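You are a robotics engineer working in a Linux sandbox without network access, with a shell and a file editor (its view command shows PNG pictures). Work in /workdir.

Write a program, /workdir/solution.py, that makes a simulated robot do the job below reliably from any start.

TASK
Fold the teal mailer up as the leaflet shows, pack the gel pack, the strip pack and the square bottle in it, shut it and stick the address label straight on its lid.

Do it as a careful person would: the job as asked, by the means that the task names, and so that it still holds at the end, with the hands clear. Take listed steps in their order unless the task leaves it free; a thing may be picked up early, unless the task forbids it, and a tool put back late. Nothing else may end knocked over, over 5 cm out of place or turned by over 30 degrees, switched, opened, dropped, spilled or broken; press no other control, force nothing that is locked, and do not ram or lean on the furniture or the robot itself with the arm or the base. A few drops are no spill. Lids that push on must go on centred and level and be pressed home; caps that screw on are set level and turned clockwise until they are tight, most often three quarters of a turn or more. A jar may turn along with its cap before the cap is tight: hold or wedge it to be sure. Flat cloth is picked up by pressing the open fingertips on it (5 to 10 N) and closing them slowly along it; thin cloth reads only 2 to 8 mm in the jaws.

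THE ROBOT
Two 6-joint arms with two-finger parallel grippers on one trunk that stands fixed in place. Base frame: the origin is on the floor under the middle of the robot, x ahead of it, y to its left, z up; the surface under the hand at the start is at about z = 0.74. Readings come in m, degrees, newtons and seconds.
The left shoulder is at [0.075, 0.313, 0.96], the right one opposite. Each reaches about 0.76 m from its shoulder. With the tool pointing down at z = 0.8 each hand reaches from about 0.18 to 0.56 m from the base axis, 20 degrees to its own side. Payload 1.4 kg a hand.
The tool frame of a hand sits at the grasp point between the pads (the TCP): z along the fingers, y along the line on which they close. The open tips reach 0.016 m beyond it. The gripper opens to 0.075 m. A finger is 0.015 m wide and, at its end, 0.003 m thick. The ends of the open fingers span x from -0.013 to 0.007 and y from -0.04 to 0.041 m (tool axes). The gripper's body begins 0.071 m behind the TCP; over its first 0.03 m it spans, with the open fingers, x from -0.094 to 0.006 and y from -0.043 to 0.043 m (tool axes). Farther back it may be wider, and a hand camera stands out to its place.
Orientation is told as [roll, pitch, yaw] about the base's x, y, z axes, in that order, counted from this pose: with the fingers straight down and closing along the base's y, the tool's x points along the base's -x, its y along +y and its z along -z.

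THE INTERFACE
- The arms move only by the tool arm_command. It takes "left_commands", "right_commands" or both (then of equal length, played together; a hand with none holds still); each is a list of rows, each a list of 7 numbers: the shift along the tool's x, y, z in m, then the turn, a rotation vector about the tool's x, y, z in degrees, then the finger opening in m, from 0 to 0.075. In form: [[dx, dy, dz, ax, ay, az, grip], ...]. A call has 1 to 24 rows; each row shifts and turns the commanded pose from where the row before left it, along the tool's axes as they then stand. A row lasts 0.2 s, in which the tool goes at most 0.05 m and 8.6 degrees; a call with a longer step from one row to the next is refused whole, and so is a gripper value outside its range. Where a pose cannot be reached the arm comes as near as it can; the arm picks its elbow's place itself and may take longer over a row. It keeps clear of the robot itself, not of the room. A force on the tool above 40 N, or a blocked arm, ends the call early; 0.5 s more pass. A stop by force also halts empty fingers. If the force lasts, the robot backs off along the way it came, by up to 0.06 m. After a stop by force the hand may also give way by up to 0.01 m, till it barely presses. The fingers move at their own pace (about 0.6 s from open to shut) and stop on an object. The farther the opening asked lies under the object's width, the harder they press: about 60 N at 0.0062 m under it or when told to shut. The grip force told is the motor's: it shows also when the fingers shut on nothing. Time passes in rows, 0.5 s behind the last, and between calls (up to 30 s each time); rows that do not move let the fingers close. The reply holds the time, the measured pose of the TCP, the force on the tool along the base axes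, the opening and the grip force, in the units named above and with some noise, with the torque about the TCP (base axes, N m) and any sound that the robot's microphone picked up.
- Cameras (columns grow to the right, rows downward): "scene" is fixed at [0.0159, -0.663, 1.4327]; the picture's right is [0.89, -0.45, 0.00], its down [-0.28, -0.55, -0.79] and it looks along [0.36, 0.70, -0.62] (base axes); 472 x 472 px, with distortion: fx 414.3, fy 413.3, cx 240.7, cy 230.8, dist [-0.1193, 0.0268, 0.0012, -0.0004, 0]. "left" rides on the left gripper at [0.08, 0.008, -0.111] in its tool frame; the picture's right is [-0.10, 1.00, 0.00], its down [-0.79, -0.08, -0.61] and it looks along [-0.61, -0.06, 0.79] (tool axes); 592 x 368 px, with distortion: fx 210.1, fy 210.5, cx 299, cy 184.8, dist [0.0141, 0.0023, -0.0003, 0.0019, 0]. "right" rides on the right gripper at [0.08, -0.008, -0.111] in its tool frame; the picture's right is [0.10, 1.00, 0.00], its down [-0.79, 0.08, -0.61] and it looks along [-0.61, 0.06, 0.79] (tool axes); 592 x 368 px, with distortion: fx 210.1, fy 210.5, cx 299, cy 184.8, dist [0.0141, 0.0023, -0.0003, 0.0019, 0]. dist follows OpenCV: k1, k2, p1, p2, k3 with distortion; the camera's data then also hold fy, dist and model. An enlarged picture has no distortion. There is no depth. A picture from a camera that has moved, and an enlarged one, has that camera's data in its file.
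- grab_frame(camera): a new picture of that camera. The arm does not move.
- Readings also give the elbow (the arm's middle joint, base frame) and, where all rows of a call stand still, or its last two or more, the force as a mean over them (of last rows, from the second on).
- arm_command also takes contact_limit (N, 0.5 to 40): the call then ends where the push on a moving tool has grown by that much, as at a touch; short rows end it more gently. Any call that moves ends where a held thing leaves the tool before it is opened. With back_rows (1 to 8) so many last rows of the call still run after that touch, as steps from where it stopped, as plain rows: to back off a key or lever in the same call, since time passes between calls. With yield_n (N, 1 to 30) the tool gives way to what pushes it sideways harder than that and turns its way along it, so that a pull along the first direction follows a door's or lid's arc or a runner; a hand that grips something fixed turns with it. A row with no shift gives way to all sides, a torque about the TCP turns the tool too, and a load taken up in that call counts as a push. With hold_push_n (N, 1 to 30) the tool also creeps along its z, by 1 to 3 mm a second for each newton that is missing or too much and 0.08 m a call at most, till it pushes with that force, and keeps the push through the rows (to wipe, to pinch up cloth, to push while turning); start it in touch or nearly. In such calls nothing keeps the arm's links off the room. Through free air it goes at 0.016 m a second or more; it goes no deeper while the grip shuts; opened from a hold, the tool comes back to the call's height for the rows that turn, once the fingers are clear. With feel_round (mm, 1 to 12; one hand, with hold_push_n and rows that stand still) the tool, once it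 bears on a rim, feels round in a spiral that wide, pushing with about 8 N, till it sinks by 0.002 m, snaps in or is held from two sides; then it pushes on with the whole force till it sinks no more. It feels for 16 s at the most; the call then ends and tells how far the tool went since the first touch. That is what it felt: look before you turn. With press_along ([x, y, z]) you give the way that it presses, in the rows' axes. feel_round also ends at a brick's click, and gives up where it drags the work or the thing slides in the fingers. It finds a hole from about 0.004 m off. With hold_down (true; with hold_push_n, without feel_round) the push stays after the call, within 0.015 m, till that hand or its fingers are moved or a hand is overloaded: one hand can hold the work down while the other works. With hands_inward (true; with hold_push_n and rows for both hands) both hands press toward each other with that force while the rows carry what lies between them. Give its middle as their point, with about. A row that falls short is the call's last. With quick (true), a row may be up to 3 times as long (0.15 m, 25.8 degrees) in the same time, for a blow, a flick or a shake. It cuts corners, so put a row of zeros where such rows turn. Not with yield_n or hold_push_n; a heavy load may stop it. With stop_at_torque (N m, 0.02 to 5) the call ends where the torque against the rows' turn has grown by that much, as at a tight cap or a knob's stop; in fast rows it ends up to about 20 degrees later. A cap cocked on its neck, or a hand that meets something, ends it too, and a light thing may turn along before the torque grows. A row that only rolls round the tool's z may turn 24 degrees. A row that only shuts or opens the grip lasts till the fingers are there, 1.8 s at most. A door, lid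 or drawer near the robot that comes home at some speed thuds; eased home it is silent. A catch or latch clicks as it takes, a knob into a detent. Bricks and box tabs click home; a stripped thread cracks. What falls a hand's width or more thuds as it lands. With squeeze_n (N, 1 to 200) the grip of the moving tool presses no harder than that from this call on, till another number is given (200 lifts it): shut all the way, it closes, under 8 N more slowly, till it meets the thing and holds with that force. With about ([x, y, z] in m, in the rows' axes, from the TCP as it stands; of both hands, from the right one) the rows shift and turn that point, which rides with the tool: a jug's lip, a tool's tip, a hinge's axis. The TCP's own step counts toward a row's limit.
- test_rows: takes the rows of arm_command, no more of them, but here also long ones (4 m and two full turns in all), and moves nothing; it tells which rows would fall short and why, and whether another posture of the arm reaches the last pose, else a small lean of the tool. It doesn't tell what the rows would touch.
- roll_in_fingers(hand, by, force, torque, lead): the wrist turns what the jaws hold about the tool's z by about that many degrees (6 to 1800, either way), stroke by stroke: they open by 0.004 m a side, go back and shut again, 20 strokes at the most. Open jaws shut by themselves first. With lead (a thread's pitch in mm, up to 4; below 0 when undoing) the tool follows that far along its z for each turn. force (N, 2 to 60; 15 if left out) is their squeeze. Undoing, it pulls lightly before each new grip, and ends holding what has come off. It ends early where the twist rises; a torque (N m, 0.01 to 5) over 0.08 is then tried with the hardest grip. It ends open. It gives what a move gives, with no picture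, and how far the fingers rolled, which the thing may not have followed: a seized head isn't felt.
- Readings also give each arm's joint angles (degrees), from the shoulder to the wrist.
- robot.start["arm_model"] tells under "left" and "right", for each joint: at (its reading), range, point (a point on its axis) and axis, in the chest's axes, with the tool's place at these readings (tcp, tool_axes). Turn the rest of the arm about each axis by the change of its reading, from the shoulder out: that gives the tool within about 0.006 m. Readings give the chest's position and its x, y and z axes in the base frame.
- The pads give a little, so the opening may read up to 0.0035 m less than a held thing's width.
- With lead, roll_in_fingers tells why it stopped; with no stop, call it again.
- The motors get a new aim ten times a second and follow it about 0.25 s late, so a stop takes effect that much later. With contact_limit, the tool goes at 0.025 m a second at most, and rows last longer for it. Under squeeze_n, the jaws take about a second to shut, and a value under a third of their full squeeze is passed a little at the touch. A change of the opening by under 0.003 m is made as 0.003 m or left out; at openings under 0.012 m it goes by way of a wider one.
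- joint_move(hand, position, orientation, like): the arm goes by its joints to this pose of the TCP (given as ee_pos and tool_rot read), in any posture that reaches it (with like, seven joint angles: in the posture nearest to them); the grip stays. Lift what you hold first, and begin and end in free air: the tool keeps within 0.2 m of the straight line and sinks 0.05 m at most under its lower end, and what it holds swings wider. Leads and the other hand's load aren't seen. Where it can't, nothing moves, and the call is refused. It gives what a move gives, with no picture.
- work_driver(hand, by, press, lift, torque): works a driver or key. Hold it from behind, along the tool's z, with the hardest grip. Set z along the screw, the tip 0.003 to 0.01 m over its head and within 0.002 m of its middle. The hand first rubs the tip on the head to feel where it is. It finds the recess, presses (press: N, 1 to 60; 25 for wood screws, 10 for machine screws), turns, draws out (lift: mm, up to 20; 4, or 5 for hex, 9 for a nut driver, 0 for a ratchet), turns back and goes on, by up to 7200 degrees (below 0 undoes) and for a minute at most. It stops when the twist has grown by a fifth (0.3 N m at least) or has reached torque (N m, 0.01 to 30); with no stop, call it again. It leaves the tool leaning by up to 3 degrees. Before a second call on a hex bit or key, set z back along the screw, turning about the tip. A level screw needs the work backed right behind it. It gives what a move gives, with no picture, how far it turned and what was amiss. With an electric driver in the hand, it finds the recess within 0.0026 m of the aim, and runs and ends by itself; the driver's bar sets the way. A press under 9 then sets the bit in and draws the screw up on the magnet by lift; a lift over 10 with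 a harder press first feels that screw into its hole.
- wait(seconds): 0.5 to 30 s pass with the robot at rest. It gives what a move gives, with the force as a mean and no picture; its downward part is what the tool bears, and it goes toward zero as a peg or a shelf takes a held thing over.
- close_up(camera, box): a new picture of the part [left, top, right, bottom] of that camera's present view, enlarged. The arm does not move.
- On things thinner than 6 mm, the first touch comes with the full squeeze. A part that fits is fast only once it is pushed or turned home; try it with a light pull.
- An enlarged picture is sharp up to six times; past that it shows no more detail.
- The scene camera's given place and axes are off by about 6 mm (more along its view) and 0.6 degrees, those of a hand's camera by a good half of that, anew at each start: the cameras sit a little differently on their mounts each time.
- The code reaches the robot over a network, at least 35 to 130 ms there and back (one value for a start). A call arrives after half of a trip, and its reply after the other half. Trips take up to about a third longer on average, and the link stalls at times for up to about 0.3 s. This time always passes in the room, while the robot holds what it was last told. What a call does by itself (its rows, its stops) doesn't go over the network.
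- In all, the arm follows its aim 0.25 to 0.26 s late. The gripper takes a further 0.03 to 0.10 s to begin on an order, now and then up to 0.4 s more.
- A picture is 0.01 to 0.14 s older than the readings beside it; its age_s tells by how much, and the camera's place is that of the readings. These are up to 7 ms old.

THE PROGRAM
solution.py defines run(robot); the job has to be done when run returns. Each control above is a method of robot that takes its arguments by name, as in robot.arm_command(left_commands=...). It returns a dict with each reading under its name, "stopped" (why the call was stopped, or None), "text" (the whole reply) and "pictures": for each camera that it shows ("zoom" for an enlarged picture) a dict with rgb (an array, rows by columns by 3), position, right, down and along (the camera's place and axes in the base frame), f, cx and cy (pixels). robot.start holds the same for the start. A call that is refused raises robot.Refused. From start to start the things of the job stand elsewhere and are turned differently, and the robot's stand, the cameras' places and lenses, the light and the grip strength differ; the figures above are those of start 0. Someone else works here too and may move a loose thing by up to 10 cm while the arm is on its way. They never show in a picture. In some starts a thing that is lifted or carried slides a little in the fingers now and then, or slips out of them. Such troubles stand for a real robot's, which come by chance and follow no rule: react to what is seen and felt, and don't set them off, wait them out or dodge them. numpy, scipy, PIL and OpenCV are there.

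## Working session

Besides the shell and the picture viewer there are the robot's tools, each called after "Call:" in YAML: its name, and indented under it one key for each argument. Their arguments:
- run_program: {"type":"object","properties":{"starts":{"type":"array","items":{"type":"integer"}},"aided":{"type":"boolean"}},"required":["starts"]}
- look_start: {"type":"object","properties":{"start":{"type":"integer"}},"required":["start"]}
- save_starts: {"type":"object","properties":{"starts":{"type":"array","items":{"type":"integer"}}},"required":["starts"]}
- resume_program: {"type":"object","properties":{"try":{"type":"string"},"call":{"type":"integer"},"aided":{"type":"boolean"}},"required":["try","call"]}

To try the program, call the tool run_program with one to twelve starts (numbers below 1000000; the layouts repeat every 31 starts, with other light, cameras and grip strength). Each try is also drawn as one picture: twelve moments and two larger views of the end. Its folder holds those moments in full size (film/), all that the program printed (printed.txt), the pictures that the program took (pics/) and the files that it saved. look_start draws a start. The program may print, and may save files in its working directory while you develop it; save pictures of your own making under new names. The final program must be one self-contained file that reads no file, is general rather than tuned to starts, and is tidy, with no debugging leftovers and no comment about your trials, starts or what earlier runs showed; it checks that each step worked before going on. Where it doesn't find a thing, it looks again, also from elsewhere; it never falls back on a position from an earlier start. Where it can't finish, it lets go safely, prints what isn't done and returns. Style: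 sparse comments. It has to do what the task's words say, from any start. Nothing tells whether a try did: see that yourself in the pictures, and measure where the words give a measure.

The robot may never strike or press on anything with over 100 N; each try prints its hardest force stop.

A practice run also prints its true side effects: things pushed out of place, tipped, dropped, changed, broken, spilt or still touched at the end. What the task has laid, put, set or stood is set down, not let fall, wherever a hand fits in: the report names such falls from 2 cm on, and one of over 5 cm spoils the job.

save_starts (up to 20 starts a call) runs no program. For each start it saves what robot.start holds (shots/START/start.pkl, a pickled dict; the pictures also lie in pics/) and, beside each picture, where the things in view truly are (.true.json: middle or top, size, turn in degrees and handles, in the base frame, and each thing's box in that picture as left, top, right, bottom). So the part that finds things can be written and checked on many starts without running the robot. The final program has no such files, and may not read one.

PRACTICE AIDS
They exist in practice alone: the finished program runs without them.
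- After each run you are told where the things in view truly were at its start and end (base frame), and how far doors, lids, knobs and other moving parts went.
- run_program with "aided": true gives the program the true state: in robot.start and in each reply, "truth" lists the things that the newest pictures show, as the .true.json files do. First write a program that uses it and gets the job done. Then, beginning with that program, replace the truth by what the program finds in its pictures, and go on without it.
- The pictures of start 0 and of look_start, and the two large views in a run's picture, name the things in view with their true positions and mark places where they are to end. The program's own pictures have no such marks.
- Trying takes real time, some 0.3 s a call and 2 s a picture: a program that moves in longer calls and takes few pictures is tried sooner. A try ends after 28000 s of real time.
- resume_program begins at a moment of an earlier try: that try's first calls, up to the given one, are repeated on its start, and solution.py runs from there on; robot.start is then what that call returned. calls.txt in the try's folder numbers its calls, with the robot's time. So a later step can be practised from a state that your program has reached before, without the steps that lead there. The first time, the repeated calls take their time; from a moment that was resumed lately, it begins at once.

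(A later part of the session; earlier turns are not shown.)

```bash
cd /workdir && cat src/f_fold.py
```

```text
# ---------------------------------------------------------------- folding

def family(name):
    """A panel and all that hangs on it."""
    return [name] + [n for child in CREASES if PANELS[child][0] == name for n in family(child)]


def side_parts(s):
    return family(('outer', s)) + [('front ear', s), ('back ear', s)]


class Pinch:
    """Where the fingertips hold a panel: this far along its crease and from it, slanting toward the crease's end."""

    def __init__(self, name, flip, along, radius, slant):
        _, at, out, _ = PANELS[name]
        side = abs(np.cross(out, Z))
        z = -out * cos(slant) - side * sin(slant)
        self.name, self.flip, self.along, self.radius, self.slant = name, flip, along, radius, slant
        double = name[0] == 'outer'
        self.local = pose(at + side * along + out * radius + double * 3.3 * Z, np.c_[np.cross(flip * Z, z), flip * Z, z])
        self.touch = side_parts(name[1]) if double else family(name)

    def aim(self, place, folds, grip=0, press=0, back=0):
        T = backed(place @ frames(folds)[self.name] @ self.local, back)
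        return Aim(T, grip, -Z * press, {**folds, 'place': place}, () if grip else self.touch)

    def seen(self, sight, T):
        """The pinch that a hand at T really has."""
        parent, at, out, _ = PANELS[self.name]
        side = abs(np.cross(out, Z))
        T = inv(sight.place @ frames(sight.folds)[parent]) @ T
        p = T[:3, 3] - at
        return Pinch(self.name, self.flip, p @ side, np.hypot(p @ out, p[2]), -np.degrees(np.arcsin(T[:3, 2] @ side)))


def tipped(place, angle):
    """The mailer tipped up about its front crease."""
    return place @ about(vec(0, -54, 0), X * angle)


class Folder(Mover):
    EAR_STANCES = {-1: (28, 0, 160, 0, 150), 1: (38, 0, 180, 0, 145)}
    # The inner fingertip's x and z, the hand's roll and opening, and the folds of the outer wall and the rest.
    ROLL = np.array([(234, 12, 38, 0, 0, 0), (205, 10, 42, 0, 8, 4), (196, 30, 42, 0, 16, 12), (164, 50, 36, 0, 35, 25),
                     (130, 70, 32, 42, 58, 25), (98, 81, 29, 68, 88, 20), (73, 78, 26, 66, 90, 60),
                     (52, 68, 20, 62, 90, 85), (54, 48, 12, 55, 90, 110), (62, 30, 4, 44, 90, 135),
                     (70, 19, 0, 35, 90, 150), (87, 38, 0, 16, 90, 178)], float)
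    ROLL_AGAIN = np.vstack([ROLL[:4], [(130, 84, 38, 75, 50, 115), (95, 84, 38, 75, 60, 115), (66, 82, 38, 62, 80, 115),
                                       (57, 76, 34, 53, 90, 115), (57, 50, 16, 46, 90, 120)], ROLL[9:]])
    grip, misfit = None, np.eye(4)

    def arm_at(self, s):
        return self.right if s > 0 else self.left

    def covering(self, shots):
        """The place, roughly, at which the mailer best covers the teal in the pictures."""
        place, folds = self.sight.place, self.sight.folds
        offset = climb(lambda d: sum(shot.overlap(place @ flat(*d * (6, 6, 3), 0), folds) for shot in shots), 3, (4, 2, 1))
        return place @ flat(*offset * (6, 6, 3), 0)

    def look(self, *arms, moved=0):
        """Fits the mailer to new pictures; searches for it where it doesn't lie as expected."""
        sight, best = self.sight, (-1,)
        if moved:
            sight.expect_place(sight.place, moved)
        before = sight.x.copy(), sight.P.copy()
        for _ in range(3):
            shots = [sight.zoom('scene', np.vstack(list(self.card({}).values())), 8 + moved / 2)]
            shots += [sight.shoot(arm.name) for arm in arms]
            share = sight.fit(shots, [r for r in (30, 24, 18) if r < 2 * moved] + [14, 10, 6, 4, 3])
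            best = max(best, (share, sight.x.copy(), sight.P.copy()), key=lambda fit: fit[0])
            place = self.covering(shots)
            change = inv(sight.place) @ place
            log('look', share, change[:2, 3], err(self))
            if np.linalg.norm([*change[:2, 3], 2 * bearing(change[:, 0])]) < (17.9 if share > 0.4 else 5):
                break
            sight.keep(*before)
            sight.expect_place(place, 12)
            moved = max(moved, 12)
        sight.keep(*best[1:])
        return best[0]

    def let_go(self, arm, width=36, back=45):
        self.go(arm, Aim(arm.goal, arm.grip), Aim(arm.goal, width), rest=2)
        self.go(arm, in_reach(arm, backed(arm.goal, back)))

    def follow(self, arm, aim_at, stops, effort, most):
        """Goes through the stops against a crease, each time with as much more effort as the last step lacked.

        The aims' pushes are those for each newton of effort along the way.
        """
        for stop in stops:
            aim = aim_at(stop)
            ahead = unit((aim.T - aim_at(stop - 1).T)[:3, 3])
            aim.push *= effort
            self.go(arm, aim, speed=90)
            lag = (arm.goal - arm.at)[:3, 3] @ ahead
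            effort = float(np.clip(effort + 0.9 * arm.stiffness(ahead) * lag, 0.5, most))
            if stop == stops[-1]: log('follow', stop, lag, effort, state(self, arm))
        return effort

    def steer(self, arm, aim_at, stops, effort, most, sure=True):
        """Goes through the stops against a crease, with as much push as it takes to get to each.

        The aims' pushes give the way in which the effort is expected.
        """
        aside = np.zeros(3)
        for stop in stops:
            for attempt in range(7):
                aim = aim_at(stop)
                ahead = unit(aim.push)
                aim.push = ahead * effort + aside
                self.go(arm, aim, speed=70)
                lag = (aim_at(stop).T - arm.at)[:3, 3]
                more, behind = 0.8 * arm.push_for(lag), lag @ ahead
                effort = float(np.clip(effort + more @ ahead + 0.3 * attempt * (behind > 3), 0, most))
                aside += more - ahead * (more @ ahead)
                aside *= min(1, most / 2 / (np.linalg.norm(aside) + 1e-9))
                if behind < 3.5 and np.linalg.norm(lag - behind * ahead) < 4:
                    break
            log('steer', stop, attempt, self.sight.place[:3, :3].T @ lag, effort, self.sight.place[:3, :3].T @ aside)
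            if behind > 7 and sure:
                raise Failure('a crease does not give')
            aside /= 2
        return effort

    def pry_pose(self, flip, x, pitch, roll, shift=0, rise=0):
        """Open fingers, one tip at the front wall's edge and one on the floor; a roll below 0 lifts the second."""
        R = turn(X * -roll) @ turn(Y * pitch) @ turn(Z * 90 * (1 - flip)) @ DOWN
        across = turn(X * -roll) @ Y * 37.5
        edge = vec(x, shift - 111.3, rise)
        return self.sight.place @ pose(edge + (across if roll < -2.3 else vec(0, 75, 3) - across), R)

    def pry_front(self, clear=245):
        """Catches the front wall's edge with one fingertip and levers it up about the other, which holds the floor down."""
        def prying(side, flip, half, x, pitch, roll):
            return [{self.arm_at(side): Aim(self.pry_pose(flip, half * x, pitch, *where), 75, -Z * press, touch=family('front'))}
                    for where, press in (((-8, -10, 35), 0), ((0,), 20), ((roll,), 20))]

        side, flip, half, x, pitch, most = self.plan(prying, (45, 0, 28), (22, 22, 8), SIGNS[3])
        arm = self.arm_at(side)

        def at(*where):
            return self.pry_pose(flip, half * x, pitch, *where)

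        def pressing(roll, grip, drive=6, press=25, share=1.0):
            T = about(apply(level, Y * flip * 37.5), self.way(-X) * (roll + 2.3)) @ level
            return Aim(T, grip, self.way((0, drive, -press)), twist=np.cross(T[:3, 1] * flip * 39, -Z * press * share))

        self.travel(arm, Aim(at(-8, -10, 35), 75), rest=1)
        self.look(arm, moved=6)
        self.go(arm, at(-8, -10, 10), Aim(at(-8, -10), 75, -Z * 2), Aim(at(-8, 7), 75, self.way((0, 1, -2))), speed=30, rest=1)
        cramped = clear - apply(self.sight.place, Y * -111)[0]
        if cramped > 15:
            self.go(arm, Aim(at(-8, cramped + 10), 75, self.way((0, 1, -2))), at(-8, cramped, 40), speed=40)
            self.sight.expect_place(self.sight.place @ pose(Y * (cramped + 8)), 1)
            return self.look(arm, moved=16)
        shift = (arm.at - at(-8))[:3, 3] @ self.way(Y)
        self.go(arm, Aim(at(-2.3, shift), 75, self.way((0, 1.5, -16))), speed=30, rest=2)
        level, reached = arm.at, 0
        self.go(arm, pressing(-2.3, 75, share=0.9), rest=1)
        self.go(arm, pressing(-2.3, 0, share=0.9), rest=3, squeeze_n=11)
        for roll, press in ((3, 25), (8, 24), (14, 22), (20, 22), (most, 22)):
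            if self.go(arm, pressing(roll, 0, press=press), spin=20, again=0)['stopped'] or arm.width < 50:
                break
            reached = roll
        log('pry', reached, arm.width)
        self.go(arm, Aim(pressing(reached, 0).T, 75, -Z * 12), rest=3, squeeze_n=200)
        self.go(arm, pressing(reached, 0).T, at(0, -5, 45))
        front = self.sight.folds['front']
        self.sight.expect('front', max(front, 0.5 * (front + 1.2 * reached - 8)), 5)
        self.sight.expect_place(self.sight.place @ pose(Y * max(0, shift)), 1)
        self.look(arm, moved=8)

    def front_aims(self, flip, along, slant):
        """Steep open fingers come down before the raised front wall, move on till its edge touches them, and shut."""
        place, front = self.sight.place, self.sight.folds['front']
        steep = max(front, min(front + 35, 65))
        depth = min(27, (57.3 * sin(front) - 5 * cos(steep) - 6 * abs(sin(slant))) / sin(steep))
        pinch = Pinch('front', flip, along, 57.3 - depth, slant)
        shut = shifted(pinch.aim(place, {'front': steep}).T,
                       57.3 * self.way((0, cos(steep) - cos(front), sin(front) - sin(steep))))
        wide = shifted(shut, 17 * self.way((0, sin(steep), cos(steep))))
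        before = shifted(wide, self.way(-Y) * 12)
        return pinch, steep, [Aim(T, grip, touch=family('front')) for T, grip in (
            (backed(before, 45), 38), (before, 38), (shifted(wide, self.way(Y) * 3), 38), (shut, 0))]

    def take_front(self, arm, *stance):
        pinch, steep, aims = self.front_aims(*stance)
        self.travel(arm, aims[0])
        self.go(arm, *aims[1:], speed=50, rest=3)
        self.go(arm, pinch.aim(self.sight.place, {'front': steep}, press=6), speed=50, rest=2)
        log('front taken', steep, pinch.radius, arm.width)
        if not 1 < arm.width < 4.5:
            self.let_go(arm)
            return None
        return pinch, steep

    def carrying(self, pinch, there, angles, press, count):
        """Aims that slide the mailer to a place while the front wall's fold goes from one angle to another."""
        return [pinch.aim(blend(self.sight.place, there, t), {'front': np.interp(t, (0, 1), angles)}, press=press)
                for t in np.linspace(0, 1, count)]

    def cranking(self, flip, along, slant, *there):
        pinch = Pinch('front', flip, along, 33, slant)
        aims = [pinch.aim(flat(*there), {'front': front}, press=press) for front, press in ((60, 0), (100, 8), (156, 16))]
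        aims[-1].T = shifted(aims[-1].T, Z * 12)
        return [{self.left: aim} for aim in aims]

    def bring_front(self, goal):
        """Takes the front wall with either hand, bends it up and slides the mailer toward this place."""
        def bringing(side, flip, half, along, slant, *there):
            pinch, steep, aims = self.front_aims(flip, half * along, slant)
            aims = aims[:3:2] + self.carrying(pinch, flat(*there), (steep, 90), 7, 4) + [pinch.aim(flat(*there), {'front': 62})]
            return [{self.arm_at(side): aim} for aim in aims]

        side, flip, half, along, slant, *there = self.plan(bringing, (42, 0, *goal), (20, 25, 60, 120, 70), SIGNS[3], 4)
        arm, there = self.arm_at(side), flat(*there)
        taken = self.take_front(arm, flip, half * along, slant)
        if taken:
            pinch, steep = taken
            self.go(arm, *self.carrying(pinch, there, (steep, 90), 7, 9), speed=100, rest=1)
            self.go(arm, *[pinch.aim(there, {'front': a}, press=4) for a in (75, 62)])
            self.let_go(arm)
            self.sight.expect_place(there, 6)
            self.sight.expect('front', 50, 8)
        self.park(arm)
        self.look(self.left, self.right, moved=14)

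    def crank_front(self):
        """Folds the front wall so far over that it springs back to upright."""
        arm = self.left

        def cranking(flip, along, slant, *there):
            return [{arm: aim} for aim in self.front_aims(flip, along, slant)[2][:3:2]] + self.cranking(flip, along, slant, *there)

        start = self.sight.place
        flip, along, slant, *there = self.plan(cranking, (-38, -8, *start[:2, 3], bearing(start[:, 0])), (18, 15, 50, 60, 25),
                                               SIGNS[1], 4)
        taken, there = self.take_front(arm, flip, along, slant), flat(*there)
        if taken:
            pinch, steep = taken
            self.go(arm, *self.carrying(pinch, there, (steep, 70), 3, 4), rest=1)
            self.sight.expect_place(there, 6)
            self.go(arm, *[pinch.aim(there, {'front': a}, press=8 + max(0, a - 110) / 5) for a in np.linspace(80, 156, 9)], rest=1)
            snap(self, 'over', arm=arm)
            self.robot.wait(seconds=30)
            self.go(arm, *[pinch.aim(there, {'front': a}, press=(a - 80) / 6) for a in range(145, 84, -10)])
            self.let_go(arm)
            self.sight.expect('front', 85, 8)
            for s in (1, -1):
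                self.sight.expect(('front ear', s), -28, 8)
        self.park(arm)
        self.look(self.left, self.right, moved=8)

    def fold_front(self):
        goal = self.plan(self.cranking, (-38, -8, max(self.edge + 80, 400), -40, -45), (18, 15, 80, 100, 35), SIGNS[1])[3:]
        for attempt in itertools.count():
            place, front = self.sight.place, self.sight.folds['front']
            if front > 75:
                return
            if attempt > 14:
                raise Failure('the front wall does not stay up')
            try:
                if front < max(12, 20 - attempt):
                    self.pry_front()
                elif front < 38 or np.linalg.norm(place[:2, 3] - goal[:2]) > 50 or abs(wrap(bearing(place[:, 0]) - goal[2])) > 20:
                    self.bring_front(goal)
                else:
                    self.crank_front()
            except NoRoom:
                self.pry_front(min(300, apply(place, Y * -111)[0] + 20))

    def lift_to_lid(self):
        """One hand lifts the mailer by its front wall, so that the other can take the lid; then it is set down tipped."""
        left, right, start, front = self.left, self.right, self.sight.place, self.sight.folds['front']

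        def stages(flip, along, slant, lid_slant, *there):
            wall, lid, place = Pinch('front', flip, along, 30, slant), Pinch('lid', -1, -76, 28, lid_slant), flat(*there)
            raised = tipped(shifted(place, Z * 35), 22)
            return wall, lid, [
                {right: wall.aim(start, {'front': front}, 40)},
< truncated lines 284-306 >
...:
            self.go(left, Aim(backed(taking.T, short), 60), Aim(backed(taking.T, short), 0), rest=3, speed=100)
            log('lid taken', tilt, short, left.width, right.width)
            if left.width < 4.5:
                break
        if 1 < left.width < 4.5:
            self.grip = Pinch('lid', -1, lid.along - short, 32, lid.slant)
            self.body.move({right: [wall.aim(tipped(place, 16), {'front': front})],
                            left: [backed(lid.aim(tipped(place, 16), {}).T, short)]}, speed=80, rest=1)
        else:
            self.let_go(left, 60, 85)
            self.go(right, wall.aim(place, {'front': front}), speed=80, rest=1)
        self.let_go(right)

    def crank_back(self, back):
        """The right hand pins the floor while the left, which holds the lid, raises the back wall and folds it over."""
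        left, right, place = self.left, self.right, self.sight.place

        def pinning(side, x, y, yaw, lean, toward):
            pin = Aim(place @ hand((x, y, 3), side + yaw, lean, toward), 0, -Z * 15)
            return [{right: pin, left: self.grip.aim(place, {'back': angle, 'lid': 0})} for angle in (45, 97)]

        def folding(angle, steep=False):
            aim = self.grip.aim(place, {'back': angle, 'lid': np.clip((70 - angle) / 4, -8, 0)})
            slope = min(180, angle + 70) if steep else angle
            aim.push = self.way((0, -sin(slope), cos(slope))) / cos(slope - angle)
            return aim

        pin = self.plan_scenes(pinning, (40, 10, 0, 28, 90), (30, 15, 30, 8, 40), ((0,), (180,)))[0][right]
        self.travel(right, Aim(backed(pin.T, 60), 0))
        lying = self.grip.aim(place @ pose(Y * (8 if back < 45 else 0)), {'back': back, 'lid': 0})
        self.body.move({right: [Aim(shifted(pin.T, Z * 20), 0), Aim(pin.T, 0, -Z * 4), pin], left: [left.goal, lying]}, speed=80)
        effort = self.follow(left, folding, (max(back, 58),), 2, 9)
        self.sight.expect('back', max(back, 58) - 10, 8)
        self.sight.expect('lid', 10, 7)
        self.look(right, moved=12)
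        place, self.grip = self.sight.place, self.grip.seen(self.sight, left.at)
        log('pinch', self.grip.along, self.grip.radius, self.grip.slant)
        effort = self.follow(left, folding, (76, 88, 95), effort, 9)
        self.follow(left, lambda angle: folding(angle, True), (95,), effort, 6)
        snap(self, 'held', ('scene',), arm=left)
        self.sight.expect('back', 92, 5)
        self.go(right, Aim(right.goal, 0), backed(right.goal, 70))
        self.park(right)
        most = max(angle for angle in range(110, 142, 2) if angle == 110 or left.room(folding(angle).T) > 2)
        self.follow(left, lambda angle: folding(angle, True), [*np.linspace(107, most, 4), most], effort, 7)
        snap(self, 'over', ('scene',), arm=left)
        self.robot.wait(seconds=20)
        self.go(left, *[self.grip.aim(place, {'back': angle}, press=8) for angle in range(most - 10, 94, -10)],
                self.grip.aim(place, {'back': 90}, press=8), rest=1)
        self.sight.expect('back', 85, 7)
        self.sight.expect('lid', 4, 7)
        self.look(right, moved=12)
        self.grip = self.grip.seen(self.sight, left.at)
        log('pinch', self.grip.along, self.grip.radius, self.grip.slant)

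    def fold_back(self):
        for _ in range(3):
            self.lift_to_lid()
            if self.grip:
                break
            self.park(self.left)
            self.park(self.right)
            self.look(self.left, self.right, moved=14)
        else:
            raise Failure('the lid cannot be taken')
        for back in (40, 80, 80):
            self.crank_back(back)
            if self.sight.folds['back'] > 80 and self.sight.folds['lid'] < 11:
                return
        if self.sight.folds['back'] < 70:
            raise Failure('the back wall does not stay up')

    def holding(self, place, press=12, lift=0, back=90):
        """The hand that holds the lid or a finished side wall presses the mailer on the table."""
        folds = {'back': back, 'lid': 0} if self.grip.name == 'lid' else {self.grip.name: 90}
        aim = self.grip.aim(shifted(place @ self.misfit, Z * lift), folds)
        aim.push, aim.holds_on = -press * place[:3, :3] @ (0, cos(back), sin(back)), True
        return aim

    def ear_aim(self, place, s, t, angle, lean, yaw, toward, last_yaw, last_toward):
        wall, share = 'back' if t > 0 else 'front', np.clip(angle / 160, 0, 1)
        spoke, ahead = (vec(cos(a), -t * sin(a), 0) for a in (angle, angle + 90))
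        leaning = about(vec(0, t * 54, HALF), X * t * (self.sight.folds[wall] - 90))
        p = vec(95, t * 54, 22) + (36 + max(0, -angle) / 4) * spoke - 7 * ahead
        p[1] = apply(leaning, p)[1]
        T = place @ sided(s, hand(p, yaw + share * (last_yaw - yaw), lean, toward + share * (last_toward - toward)))
        name = wall + ' ear', s
        return Aim(T, 0, place[:3, :3] @ (ahead * (s, 1, 1)), {name: max(-28, angle)}, (name, wall) if angle > -40 else ())

    def ear_scenes(self, place, s, t, *stance):
        aims = [self.ear_aim(place, s, t, angle, *stance) for angle in (-52, 30, 100, 155)]
        return [{self.arm_at(s): aim} for aim in [Aim(backed(aims[0].T, 45), 0, folds=aims[0].folds)] + aims]

    def fold_ear(self, s, t):
        arm, place = self.arm_at(s), self.sight.place

        def sweeping(*stance):
            return self.ear_scenes(place, s, t, *stance)

        stance = self.plan(sweeping, self.EAR_STANCES[t], (14, 40, 40, 40, 40))
        scenes = sweeping(*stance)
        self.travel(arm, scenes[0][arm], Aim(scenes[1][arm].T, 0))
        effort = 1
        self.follow(arm, lambda angle: self.ear_aim(place, s, t, angle, *stance), (-10, 25, 60, 95, 125, 150, 150), effort, 5)
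        self.robot.wait(seconds=5)
        back = [self.ear_aim(place, s, t, angle, *stance).T for angle in (125, 95, 65)]
        self.go(arm, *back, backed(back[-1], 50))
        self.sight.expect(('back ear' if t > 0 else 'front ear', s), 85, 10)
        keep_shots(self, 'ear', [self.sight.shoot(arm.name)]); log('ear', s, t, ang(('back ear' if t > 0 else 'front ear', s)))

    def right_front(self, s):
        """Pushes the front wall upright, so that its ear lies low enough for the side wall to close over it."""
        arm, place = self.arm_at(s), self.sight.place

        def pushing(x, yaw, lean, toward):
            return [{arm: Aim(place @ sided(s, hand((x, y, z), yaw, lean, toward)), 0, self.way((0, push, 0)), touch=touch)}
                    for y, z, push, touch in ((-80, 85, 0, ()), (-80, 38, 0, ()), (-57, 38, 2, ('front', ('front ear', s))))]

        above, before, pushed = (scene[arm] for scene in self.plan_scenes(pushing, (70, 0, 15, 130), (20, 40, 15, 50)))
        self.travel(arm, above, before)
        self.go(arm, pushed, speed=60, rest=3)
        self.go(arm, before, above)

    def side_aim(self, place, s, stage, y, pitch, table=ROLL):
        x, z, roll, grip, outer, rest = (np.interp(stage, 10 * np.arange(len(table)), column) for column in table.T)
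        R = turn(Y * roll) @ turn(X * pitch * min(1, stage / 40)) @ turn(Z * 90) @ DOWN
        T = place @ sided(s, pose(vec(x, y, z) + turn(Y * roll) @ X * grip / 2, R))
        push = vec(-s, 0, 0) if stage < 65 else vec(-s / 2, 0, -1) if stage < 75 else -Z
        return Aim(T, grip, place[:3, :3] @ push, {('outer', s): outer, ('top', s): rest / 2, ('inner', s): rest / 2},
                   side_parts(s))

    def side_scenes(self, place, s, *stance):
        return [{self.arm_at(s): self.side_aim(place, s, stage, *stance)} for stage in (0, 40, 70, 110)]

    def roll_side(self, s):
        arm, holder, place, table = self.arm_at(s), self.arm_at(-s), self.sight.place, self.ROLL

        def rolling(*stance):
            return self.side_scenes(place, s, *stance)

        def aim_at(stage):
            return self.side_aim(self.sight.place, s, stage, *stance, table)

        stance = self.plan(rolling, (0, 30), (12, 15))
        self.travel(arm, Aim(shifted(aim_at(0).T, Z * 30), 0), aim_at(0).T)
        self.go(holder, self.holding(place, 0, 55 if self.grip.name == 'lid' else 35), rest=1)
        self.go(arm, aim_at(10).T, speed=80)
        self.go(holder, self.holding(place, 0), self.holding(place))
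        for name, angle in (('outer', 6), ('top', 4), ('inner', 4)):
            self.sight.expect((name, s), angle, 3)
        self.steady(holder)
        snap(self, 'under', (arm.name,), arm=arm)
        effort = self.follow(arm, aim_at, (20, 30, 40), 1.5, 8)
        for _ in range(3):
            effort = self.steer(arm, aim_at, (50, 60, 70), effort, 10, sure=False)
            if arm.lag < 9:
                self.follow(arm, aim_at, (80, 90, 100), min(effort, 4), 4)
            snap(self, 'rolled', (arm.name,), arm=arm)
            if arm.lag < 12 and self.latch_side(arm, s, stance[1]):
                return
            table, effort = self.ROLL_AGAIN, 2
            self.go(arm, Aim(arm.at, 50), Aim(shifted(arm.at, Z * (TABLE + 95 - arm.at[2, 3])), 50), squeeze_n=200)
            self.go(arm, Aim(shifted(aim_at(40).T, Z * 45), 75), Aim(aim_at(40).T, 75))
        raise Failure('a side wall does not click home')

    def straddling(self, s, pitch, grip, roll=0, press=0, z=13):
        """The fingers astride a side wall; rolled about its top, the inner tip pushes the inner wall outward."""
        upright = pose((99.8 - min(grip, 24) / 2, 0, z), turn(X * pitch) @ turn(Z * 90) @ DOWN)
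        T = self.sight.place @ sided(s, about(vec(99.8, 0, 59.5), Y * -roll) @ upright)
        return Aim(T, grip, -Z * press, {('outer', s): 90, ('top', s): 82, ('inner', s): 98}, side_parts(s))

    def latch_side(self, arm, s, pitch):
        """Eases the inner wall's tabs over the floor, so slowly that they drop into their slots, and presses them home."""
        clicks = self.body.clicks
        self.go(arm, self.straddling(s, pitch, 35, z=15))
        self.go(arm, *[self.straddling(s, pitch, grip, press=-3) for grip in (31, 27, 23, 19, 14)], rest=2)
        tab(self, arm, s, 'narrow')
        for roll, press in ((13, 3), (15, 5), (17, 3), (15, 8)):
            self.go(arm, self.straddling(s, pitch, 14, 7), spin=8)
            self.go(arm, self.straddling(s, pitch, 14, roll, press), spin=2.2, rest=2)
            tab(self, arm, s, f'roll{roll}')
            self.go(arm, self.straddling(s, pitch, 14, roll / 2, 7), self.straddling(s, pitch, 14), spin=4)
            tab(self, arm, s, 'back')
            if self.body.clicks > clicks:
                break
        self.go(arm, Aim(arm.at, 36), rest=1)
        x = abs(apply(inv(self.sight.place), arm.at[:3, 3])[0]) - 2
        top = self.sight.place @ sided(s, pose((x, 0, 62), turn(X * pitch) @ turn(Z * 90) @ DOWN))
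        self.go(arm, Aim(shifted(top, Z * 20), 36), Aim(shifted(top, Z * 20), 0), rest=3)
        self.go(arm, shifted(top, Z * 5), top, speed=25)
        for push in (5, 10, 15):
            if arm.at[2, 3] > TABLE + 50:
                self.go(arm, Aim(top, 0, -Z * push), rest=2)
        self.go(arm, top, shifted(top, Z * 20))
        tab(self, arm, s, 'pressed')
        return self.body.clicks > clicks

    def take_side(self, s):
        arm, place = self.arm_at(s), self.sight.place

        def taking(along, slant):
            pinch = Pinch(('outer', s), 1, along, 32, slant)
            return [{arm: pinch.aim(place, {('outer', s): 90}, 36, back=back)} for back in (45, 0)]

        along, slant = self.plan(taking, (-5, -25), (15, 20))
        self.travel(arm, *[scene[arm] for scene in taking(along, slant)])
        self.grip, self.misfit = Pinch(('outer', s), 1, along, 32, slant), np.eye(4)
        self.go(arm, self.holding(place, 0), self.holding(place, 0), rest=2)
        self.go(arm, self.holding(place))
        snap(self, 'taken', (arm.name,), arm=arm)

    def carry(self, holder, place, back=90, rounds=1):
        start = self.sight.place
        change = inv(start) @ place
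        if np.linalg.norm(change[:2, 3]) > 8 or abs(bearing(change[:, 0])) > 3:
            self.go(holder, *[self.holding(blend(start, place, t), 0, 6) for t in np.linspace(0, 1, 6)], rest=1)
            self.go(holder, self.holding(place, 2), self.holding(place))
            self.sight.expect_place(place, 8)
        self.steady(holder, back, rounds)

    def steady(self, holder, back=90, rounds=5):
        """Looks how the held mailer stands, and takes the kink out of back wall and lid."""
        by_lid = self.grip.name == 'lid'
        for left in range(rounds, 0, -1):
            held = self.sight.place @ self.misfit
            self.go(holder, self.holding(self.sight.place, back=back), rest=1)
            self.sight.expect('back', back - 5 * by_lid, 7 if by_lid else 2)
            self.sight.expect('lid', 4, 7)
            self.look(self.other(holder), moved=7)
            self.misfit = inv(self.sight.place) @ held
            kink = 58 * (cos(self.sight.folds['back']) - cos(back)) * by_lid
            if abs(kink) < 3 or left == 1:
                break
            self.misfit = self.misfit @ pose(-Y * np.clip(kink, -10, 10))

    def fold_side(self, s):
        arm, holder = self.arm_at(s), self.arm_at(-s)
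        leaning = 80 if self.grip.name == 'lid' else 90

        def tucking(*there):
            return [{**scene, holder: self.holding(flat(*there), back=leaning)} for t in (-1, 1)
                    for scene in self.ear_scenes(flat(*there), s, t, *self.EAR_STANCES[t])[1::3]]

        def rolling(pitch, *there):
            return [{**scene, holder: self.holding(flat(*there))} for scene in self.side_scenes(flat(*there), s, 0, pitch)[::3]]

        there = self.plan(tucking, (max(self.edge + 85, 360), -10 * s, -90 + 15 * s), (50, 140, 25))
        self.carry(holder, flat(*there), leaning, 3)
        self.fold_ear(s, -1)
        self.steady(holder, leaning, 3)
        self.fold_ear(s, 1)
        self.steady(holder, rounds=2)
        self.right_front(s)
        save(self, f'ears{s}')
        there = self.plan(rolling, (30, *there), (15, 60, 160, 25))[1:]
        if np.linalg.norm(there[:2] - self.sight.place[:2, 3]) > 25:
            self.park(arm)
        self.carry(holder, flat(*there))
        self.roll_side(s)
        for name in side_parts(s):
            self.sight.expect(name, 90, 1)
        self.sight.expect('front', 88, 2)

    def fold_sides(self):
        self.fold_side(1)
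        self.take_side(1)
        self.let_go(self.left, 40, 85)
        self.park(self.left)
        save(self, 'right')
        self.fold_side(-1)
        self.sight.expect('front', 90, 1)
        self.park(self.left)

    def set_tray(self, place):
        """The right hand, which holds a side wall, sets the mailer in a place and leaves it."""
        self.carry(self.right, place)
        self.let_go(self.right, 30, 50)
        self.park(self.right)
        self.look(self.left, self.right, moved=6)
```

```bash
cd /workdir && cat src/b_arm.py; cat exp/e60.py exp/e63.py; cat dev/var.sh dev/build.py
```

```text
# ---------------------------------------------------------------- arms

WRIST = vec(-44.0, 0, -166.3)
TIP = vec(0, 0, 16.0)
UPPER, FORE, FORE_RISE, DROP = 264.0, np.hypot(245, 60), bearing((245, 60)), 74.0
LOW = vec(-140, -88, 20, -88, -88, -118)
HIGH = vec(140, 118, 175, 88, 88, 118)
STIFFNESS = vec(80, 80, 80, 10, 11, 10) * np.radians(1000)
FRICTION = vec(0.24, 0.54, 0.45, 0.31, 0.37, 0.33)
SIDE = {'left': 1, 'right': -1}


def forward(side, q):
    """Pose of the fingertips for joint angles q."""
    pitch, rise = q[1] + q[2] + q[3] - 180, 90 + FORE_RISE - q[1] - q[2]
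    r = 20 + UPPER * sin(q[1]) + FORE * cos(rise) - DROP * sin(pitch)
    z = 960 + UPPER * cos(q[1]) + FORE * sin(rise) - DROP * cos(pitch)
    R = turn(Z * q[0]) @ turn(Y * pitch) @ turn(X * q[4]) @ turn(Z * q[5]) @ DOWN
    return pose(vec(60 + r * cos(q[0]), 300 * side + r * sin(q[0]), z) + R @ (TIP - WRIST), R)


def inverse(side, T):
    """Joint angles for a fingertip pose, and the room left to the nearest limit."""
    w = apply(T, WRIST - TIP) - (60, 300 * side, 960)
    swing = bearing(w)
    R = turn(-Z * swing) @ T[:3, :3] @ DOWN
    pitch = bearing((R[2, 2], R[0, 2]))
    lean = -np.degrees(np.arcsin(np.clip(R[1, 2], -1, 1)))
    r, z = np.hypot(w[0], w[1]) - 20 + DROP * sin(pitch), w[2] + DROP * cos(pitch)
    d = np.hypot(r, z)
    up = bearing((r, z)) + np.degrees(np.arccos(min(1, (UPPER ** 2 + d * d - FORE ** 2) / (2 * UPPER * d))))
    rise = bearing((r - UPPER * cos(up), z - UPPER * sin(up)))
    q = vec(swing, 90 - up, FORE_RISE + up - rise, pitch + 90 - FORE_RISE + rise, lean, bearing((R[1, 1], R[1, 0])))
    return q, min((q - LOW).min(), (HIGH - q).min()) + min(0, UPPER + FORE - d)


def levers(side, q):
    """The torque on each joint for a unit push of the fingertips along x, y and z."""
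    return np.array([forward(side, q + d)[:3, 3] - forward(side, q)[:3, 3] for d in np.eye(6) / 100]) * np.degrees(100)


def axes(side, q):
    return np.array([rotvec(forward(side, q + d) @ inv(forward(side, q))) for d in np.eye(6) / 100]) * 100


def bent(side, T, push):
    """The pose to command so that the fingertips push like this at T."""
    q = inverse(side, T)[0]
    return forward(side, q + levers(side, q) @ push / STIFFNESS)


class Aim:
    """A waypoint: the fingertips' pose, opening and push, the folds that have changed by then, and what may be touched."""

    def __init__(self, T, grip=None, push=(0, 0, 0), folds=None, touch=(), twist=(0, 0, 0)):
        self.T, self.grip, self.folds, self.touch, self.holds_on = T, grip, folds or {}, touch, False
        self.push, self.twist = np.array(push, float), np.array(twist, float)


class Arm:
    """One arm. Its poses are those of the point between the fingertips."""

    def __init__(self, name, reading):
        self.name, self.side = name, SIDE[name]
        self.bias, self.slack, self.strayed = np.zeros(6), np.zeros(6), False
        self.note(reading)
        self.grip = min(75.0, self.width)
        self.restart(self.read)

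    def note(self, reading):
        R = Rotation.from_euler('xyz', reading[self.name + '_tool_rot'], degrees=True).as_matrix() @ DOWN
        self.read = pose(np.array(reading[self.name + '_ee_pos']) * 1000, R) @ pose(TIP)
        self.width = reading[self.name + '_grip_width'] * 1000

    def restart(self, T):
        self.sent, self.wanted, self.push, self.twist = T, T, np.zeros(3), np.zeros(3)

    def to_true(self, T, bias=None):
        q = inverse(self.side, T)[0]
        return forward(self.side, q + (self.bias if bias is None else bias)) @ inv(forward(self.side, q)) @ T

    def to_read(self, T):
        return self.to_true(T, -self.bias)

    def room(self, T):
        return inverse(self.side, self.to_read(T))[1]

    @property
    def at(self):
        return self.to_true(self.read)

    @property
    def goal(self):
        return self.to_true(self.wanted)

    @property
    def lag(self):
        return np.linalg.norm((self.wanted - self.read)[:3, 3])

    @property
    def force(self):
        """The push of the fingertips, from how far the soft joints have given."""
        q = inverse(self.side, self.read)[0]
        given = inverse(self.side, self.sent)[0] - q
        A = levers(self.side, q) / (STIFFNESS * FRICTION)[:, None]
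        return np.linalg.lstsq(A, given / FRICTION, rcond=None)[0]

    def stiffness(self, along):
        return 1 / (np.square(levers(self.side, inverse(self.side, self.read)[0]) @ along) / STIFFNESS).sum() / np.radians(1)

    def push_for(self, shift):
        """How much more push it takes to make up for this shift of the fingertips."""
        J = levers(self.side, inverse(self.side, self.read)[0])
        return np.linalg.solve(J.T @ (J / STIFFNESS[:, None]) * np.radians(1), shift)

    def commands(self, stations):
        """Poses to command so that the joints, with their give and friction, pass through these stations."""
        last, out = inverse(self.side, self.read)[0], []
        for T, grip, (push, twist) in stations:
            q, room = inverse(self.side, T)
            if room < -12:
                raise Failure(f'the {self.name} arm cannot reach far enough')
            self.slack, last = np.clip(self.slack + (q - last) / 0.25, -1, 1), q
            give = levers(self.side, q) @ push / STIFFNESS if push.any() else 0
            give = give + (axes(self.side, q) @ twist / STIFFNESS if twist.any() else 0)
            out.append((forward(self.side, np.clip(q + FRICTION * self.slack + give, LOW, HIGH)), grip))
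        return out


def row(A, B, grip):
    step = pose(TIP) @ inv(A) @ B @ pose(-TIP)
    return [*map(float, step[:3, 3] / 1000), *map(float, rotvec(step)), float(np.clip(grip, 0, 75)) / 1000]


def rows_needed(A, B, speed, spin):
    step = row(A, B, 0)
    return max(np.linalg.norm(step[:3]) * 5000 / speed, np.linalg.norm(step[3:6]) * 5 / spin)


class Body:
    """Sends fingertip paths of one or both arms to the robot."""

    def __init__(self, robot):
        self.robot = robot
        self.left, self.right = Arm('left', robot.start), Arm('right', robot.start)
        self.clicks = 0

    def note(self, reply):
        for arm in (self.left, self.right):
            arm.note(reply)
            if reply['stopped']:
                arm.restart(arm.read)
                arm.strayed = True
        return self.hear(reply)

    def hear(self, reply):
        self.clicks += str(reply.get('heard')).count('click')
        return reply

    def move(self, paths, speed=150, spin=32, rest=0, again=2, **options):
        """Plays lists of poses or aims (arm -> list) in step. Where card springs out of the fingers, it goes on."""
        stations = {arm: [(arm.wanted, arm.grip, np.array([arm.push, arm.twist]))] for arm in paths}
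        count, leg_of_station, leg_of_row = max(map(len, paths.values())), [], []
        for k in range(count):
            legs, n = {}, 1
            for arm, path in paths.items():
                A, g, f = stations[arm][-1]
                aim = path[min(k, len(path) - 1)]
                aim = aim if isinstance(aim, Aim) else Aim(aim)
                B = arm.to_read(aim.T)
                n = max(n, rows_needed(A, B, speed, spin), np.linalg.norm(aim.push - f[0]) / 3)
                legs[arm] = A, B, g, g if aim.grip is None else aim.grip, f, np.array([aim.push, aim.twist])
            n = int(np.ceil(n - 1e-6))
            leg_of_station += [k] * n
            for arm, (A, B, g, h, f, e) in legs.items():
                stations[arm] += [(blend(A, B, t), g + (h - g) * t, f + (e - f) * t) for t in np.arange(1, n + 1) / n]
        tracks = {arm: [(arm.sent, arm.grip)] + arm.commands(s[1:] + s[-1:] * rest) for arm, s in stations.items()}
        rows, due = {arm: [] for arm in paths}, {arm: [] for arm in paths}
        for i, k in enumerate(leg_of_station + [count - 1] * rest):
            n = int(max(rows_needed(t[i][0], t[i + 1][0], 240, 42) for t in tracks.values())) + 1
            leg_of_row += [k] * n
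            for arm, t in tracks.items():
                steps = [blend(t[i][0], t[i + 1][0], j / n) for j in range(n + 1)]
                rows[arm] += [row(A, B, t[i + 1][1]) for A, B in zip(steps, steps[1:])]
                due[arm] += [stations[arm][:i + 2][-1][0]] * n
        for arm in paths:
            arm.sent, (arm.wanted, arm.grip, (arm.push, arm.twist)) = tracks[arm][-1][0], stations[arm][-1]
        holders = {other: [Aim(other.goal, other.grip, other.push)] for other in (self.left, self.right)
                   if other not in paths and other.push.any()}
        for i in range(0, len(leg_of_row), 24):
            part = {arm.name + '_commands': r[i:i + 24] for arm, r in rows.items()}
            reply = self.note(self.robot.arm_command(**part, **options))
            if reply['stopped']:
                if holders:
                    self.move(holders, again=0)
                slipped = re.findall(r'row (\d+).*left the tool', reply['stopped'])
                if slipped and again:
                    done = min(i + int(slipped[0]), len(leg_of_row)) - 1
                    for arm in paths:
                        arm.grip = rows[arm][done][6] * 1000
                    remaining = {arm: path[min(leg_of_row[done], len(path) - 1):] for arm, path in paths.items()}
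                    return self.move(remaining, speed, spin, rest, again - 1, **options)
                break
            for arm in paths:
                short = arm.name + ' hand out of reach' in reply['text']
                arm.strayed |= short
                if short and np.linalg.norm((due[arm][:i + 24][-1] - arm.read)[:3, 3]) > 30:
                    arm.restart(arm.read)
                    raise Failure(f'the {arm.name} hand cannot reach far enough')
        return reply

    def jump(self, arm, T):
        """A move by the joints, which also renews the commanded pose."""
        goal = arm.to_read(T)
        angles = Rotation.from_matrix(goal[:3, :3] @ DOWN).as_euler('xyz', degrees=True)
        try:
            reply = self.robot.joint_move(hand=arm.name, position=(apply(goal, -TIP) / 1000).tolist(),
                                          orientation=angles.tolist())
        except self.robot.Refused:
            return False
        arm.restart(goal)
        arm.strayed = False
        return not self.note(reply)['stopped']


def experiment(job):
    job.work()
def ft(n):
    t = SPY.truth.get(n); return f"{(np.array(t['centre']) * 1000).round()} {t['yaw']} t{t['tilt']}" + ('' if n in SPY.fresh else ' old') if t else '?'
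def experiment(job):
    self = job
    if not BLOB:
        job.survey(); job.spot_label()
        for n in SLOTS: job.things.pop(n, None)
        return save(job, 'spotted')
    arm, label = self.right, self.places[LABEL]
    Corner.AT = vec(*V['at'], 0)
    corner = Corner(V.get('flip', 1), V.get('slant', 5), V.get('bend', 32))
    self.travel(arm, corner.reaching(label, 45), rest=2)
    def tell(tag):
        snap(self, tag, ('right',)); B = inv(label)
        log('P', tag, apply(B, arm.at[:3, 3]), 'F', B[:3, :3] @ arm.force, 'L', ft(LABEL), 'Fd', ft('label feeder'))
        return SPY.truth[LABEL]['centre'][2] > 0.84 or SPY.truth[LABEL]['tilt'] > 12
    self.go(arm, corner.reaching(label, 0), speed=60, rest=2); tell('reached')
    self.go(arm, corner.lifting(label, corner.bend, (0, -3)), rest=3); tell('shut')
    for k, (bend, shift, speed) in enumerate(V.get('path', [(45, (0, 3), 30), (55, (4, 12), 15), (55, (8, 20), 15), (55, (12, 28), 15), (55, (16, 36), 15), (55, (20, 44), 15)])):
        self.go(arm, corner.lifting(label, bend, shift), speed=speed, rest=1)
        if tell(f'p{k}'): break
#!/bin/bash
# var.sh exp state "V dict": shows the last run's P lines, then builds the next variant
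cd /workdir; d=$(ls -d runs/* | sort | tail -1); echo $d; grep " P \|Error\|Failure\|!" $d/log.txt | sed -E 's/ +/ /g' | cut -c1-170
[ -n "$3" ] && { (echo "V = $3"; cat $1) > /tmp/var.py; python3 dev/build.py /tmp/var.py $2; echo "NEXT $3"; }
import sys,glob,base64,pickle
src=''.join(open(f).read() for f in sorted(glob.glob('src/*.py')))
blob=None
if len(sys.argv)>2:
    blob=[]
    for p in sys.argv[2:]:
        raw=open(p,'rb').read();blob.append(base64.b64encode(raw));print(p,'resume at call',pickle.loads(raw)['n'])
open('solution.py','w').write(src+open('dev/devtools.py').read()+f'\nBLOB={blob!r}\n'+open(sys.argv[1]).read())
compile(open('solution.py').read(),'s','exec')
```

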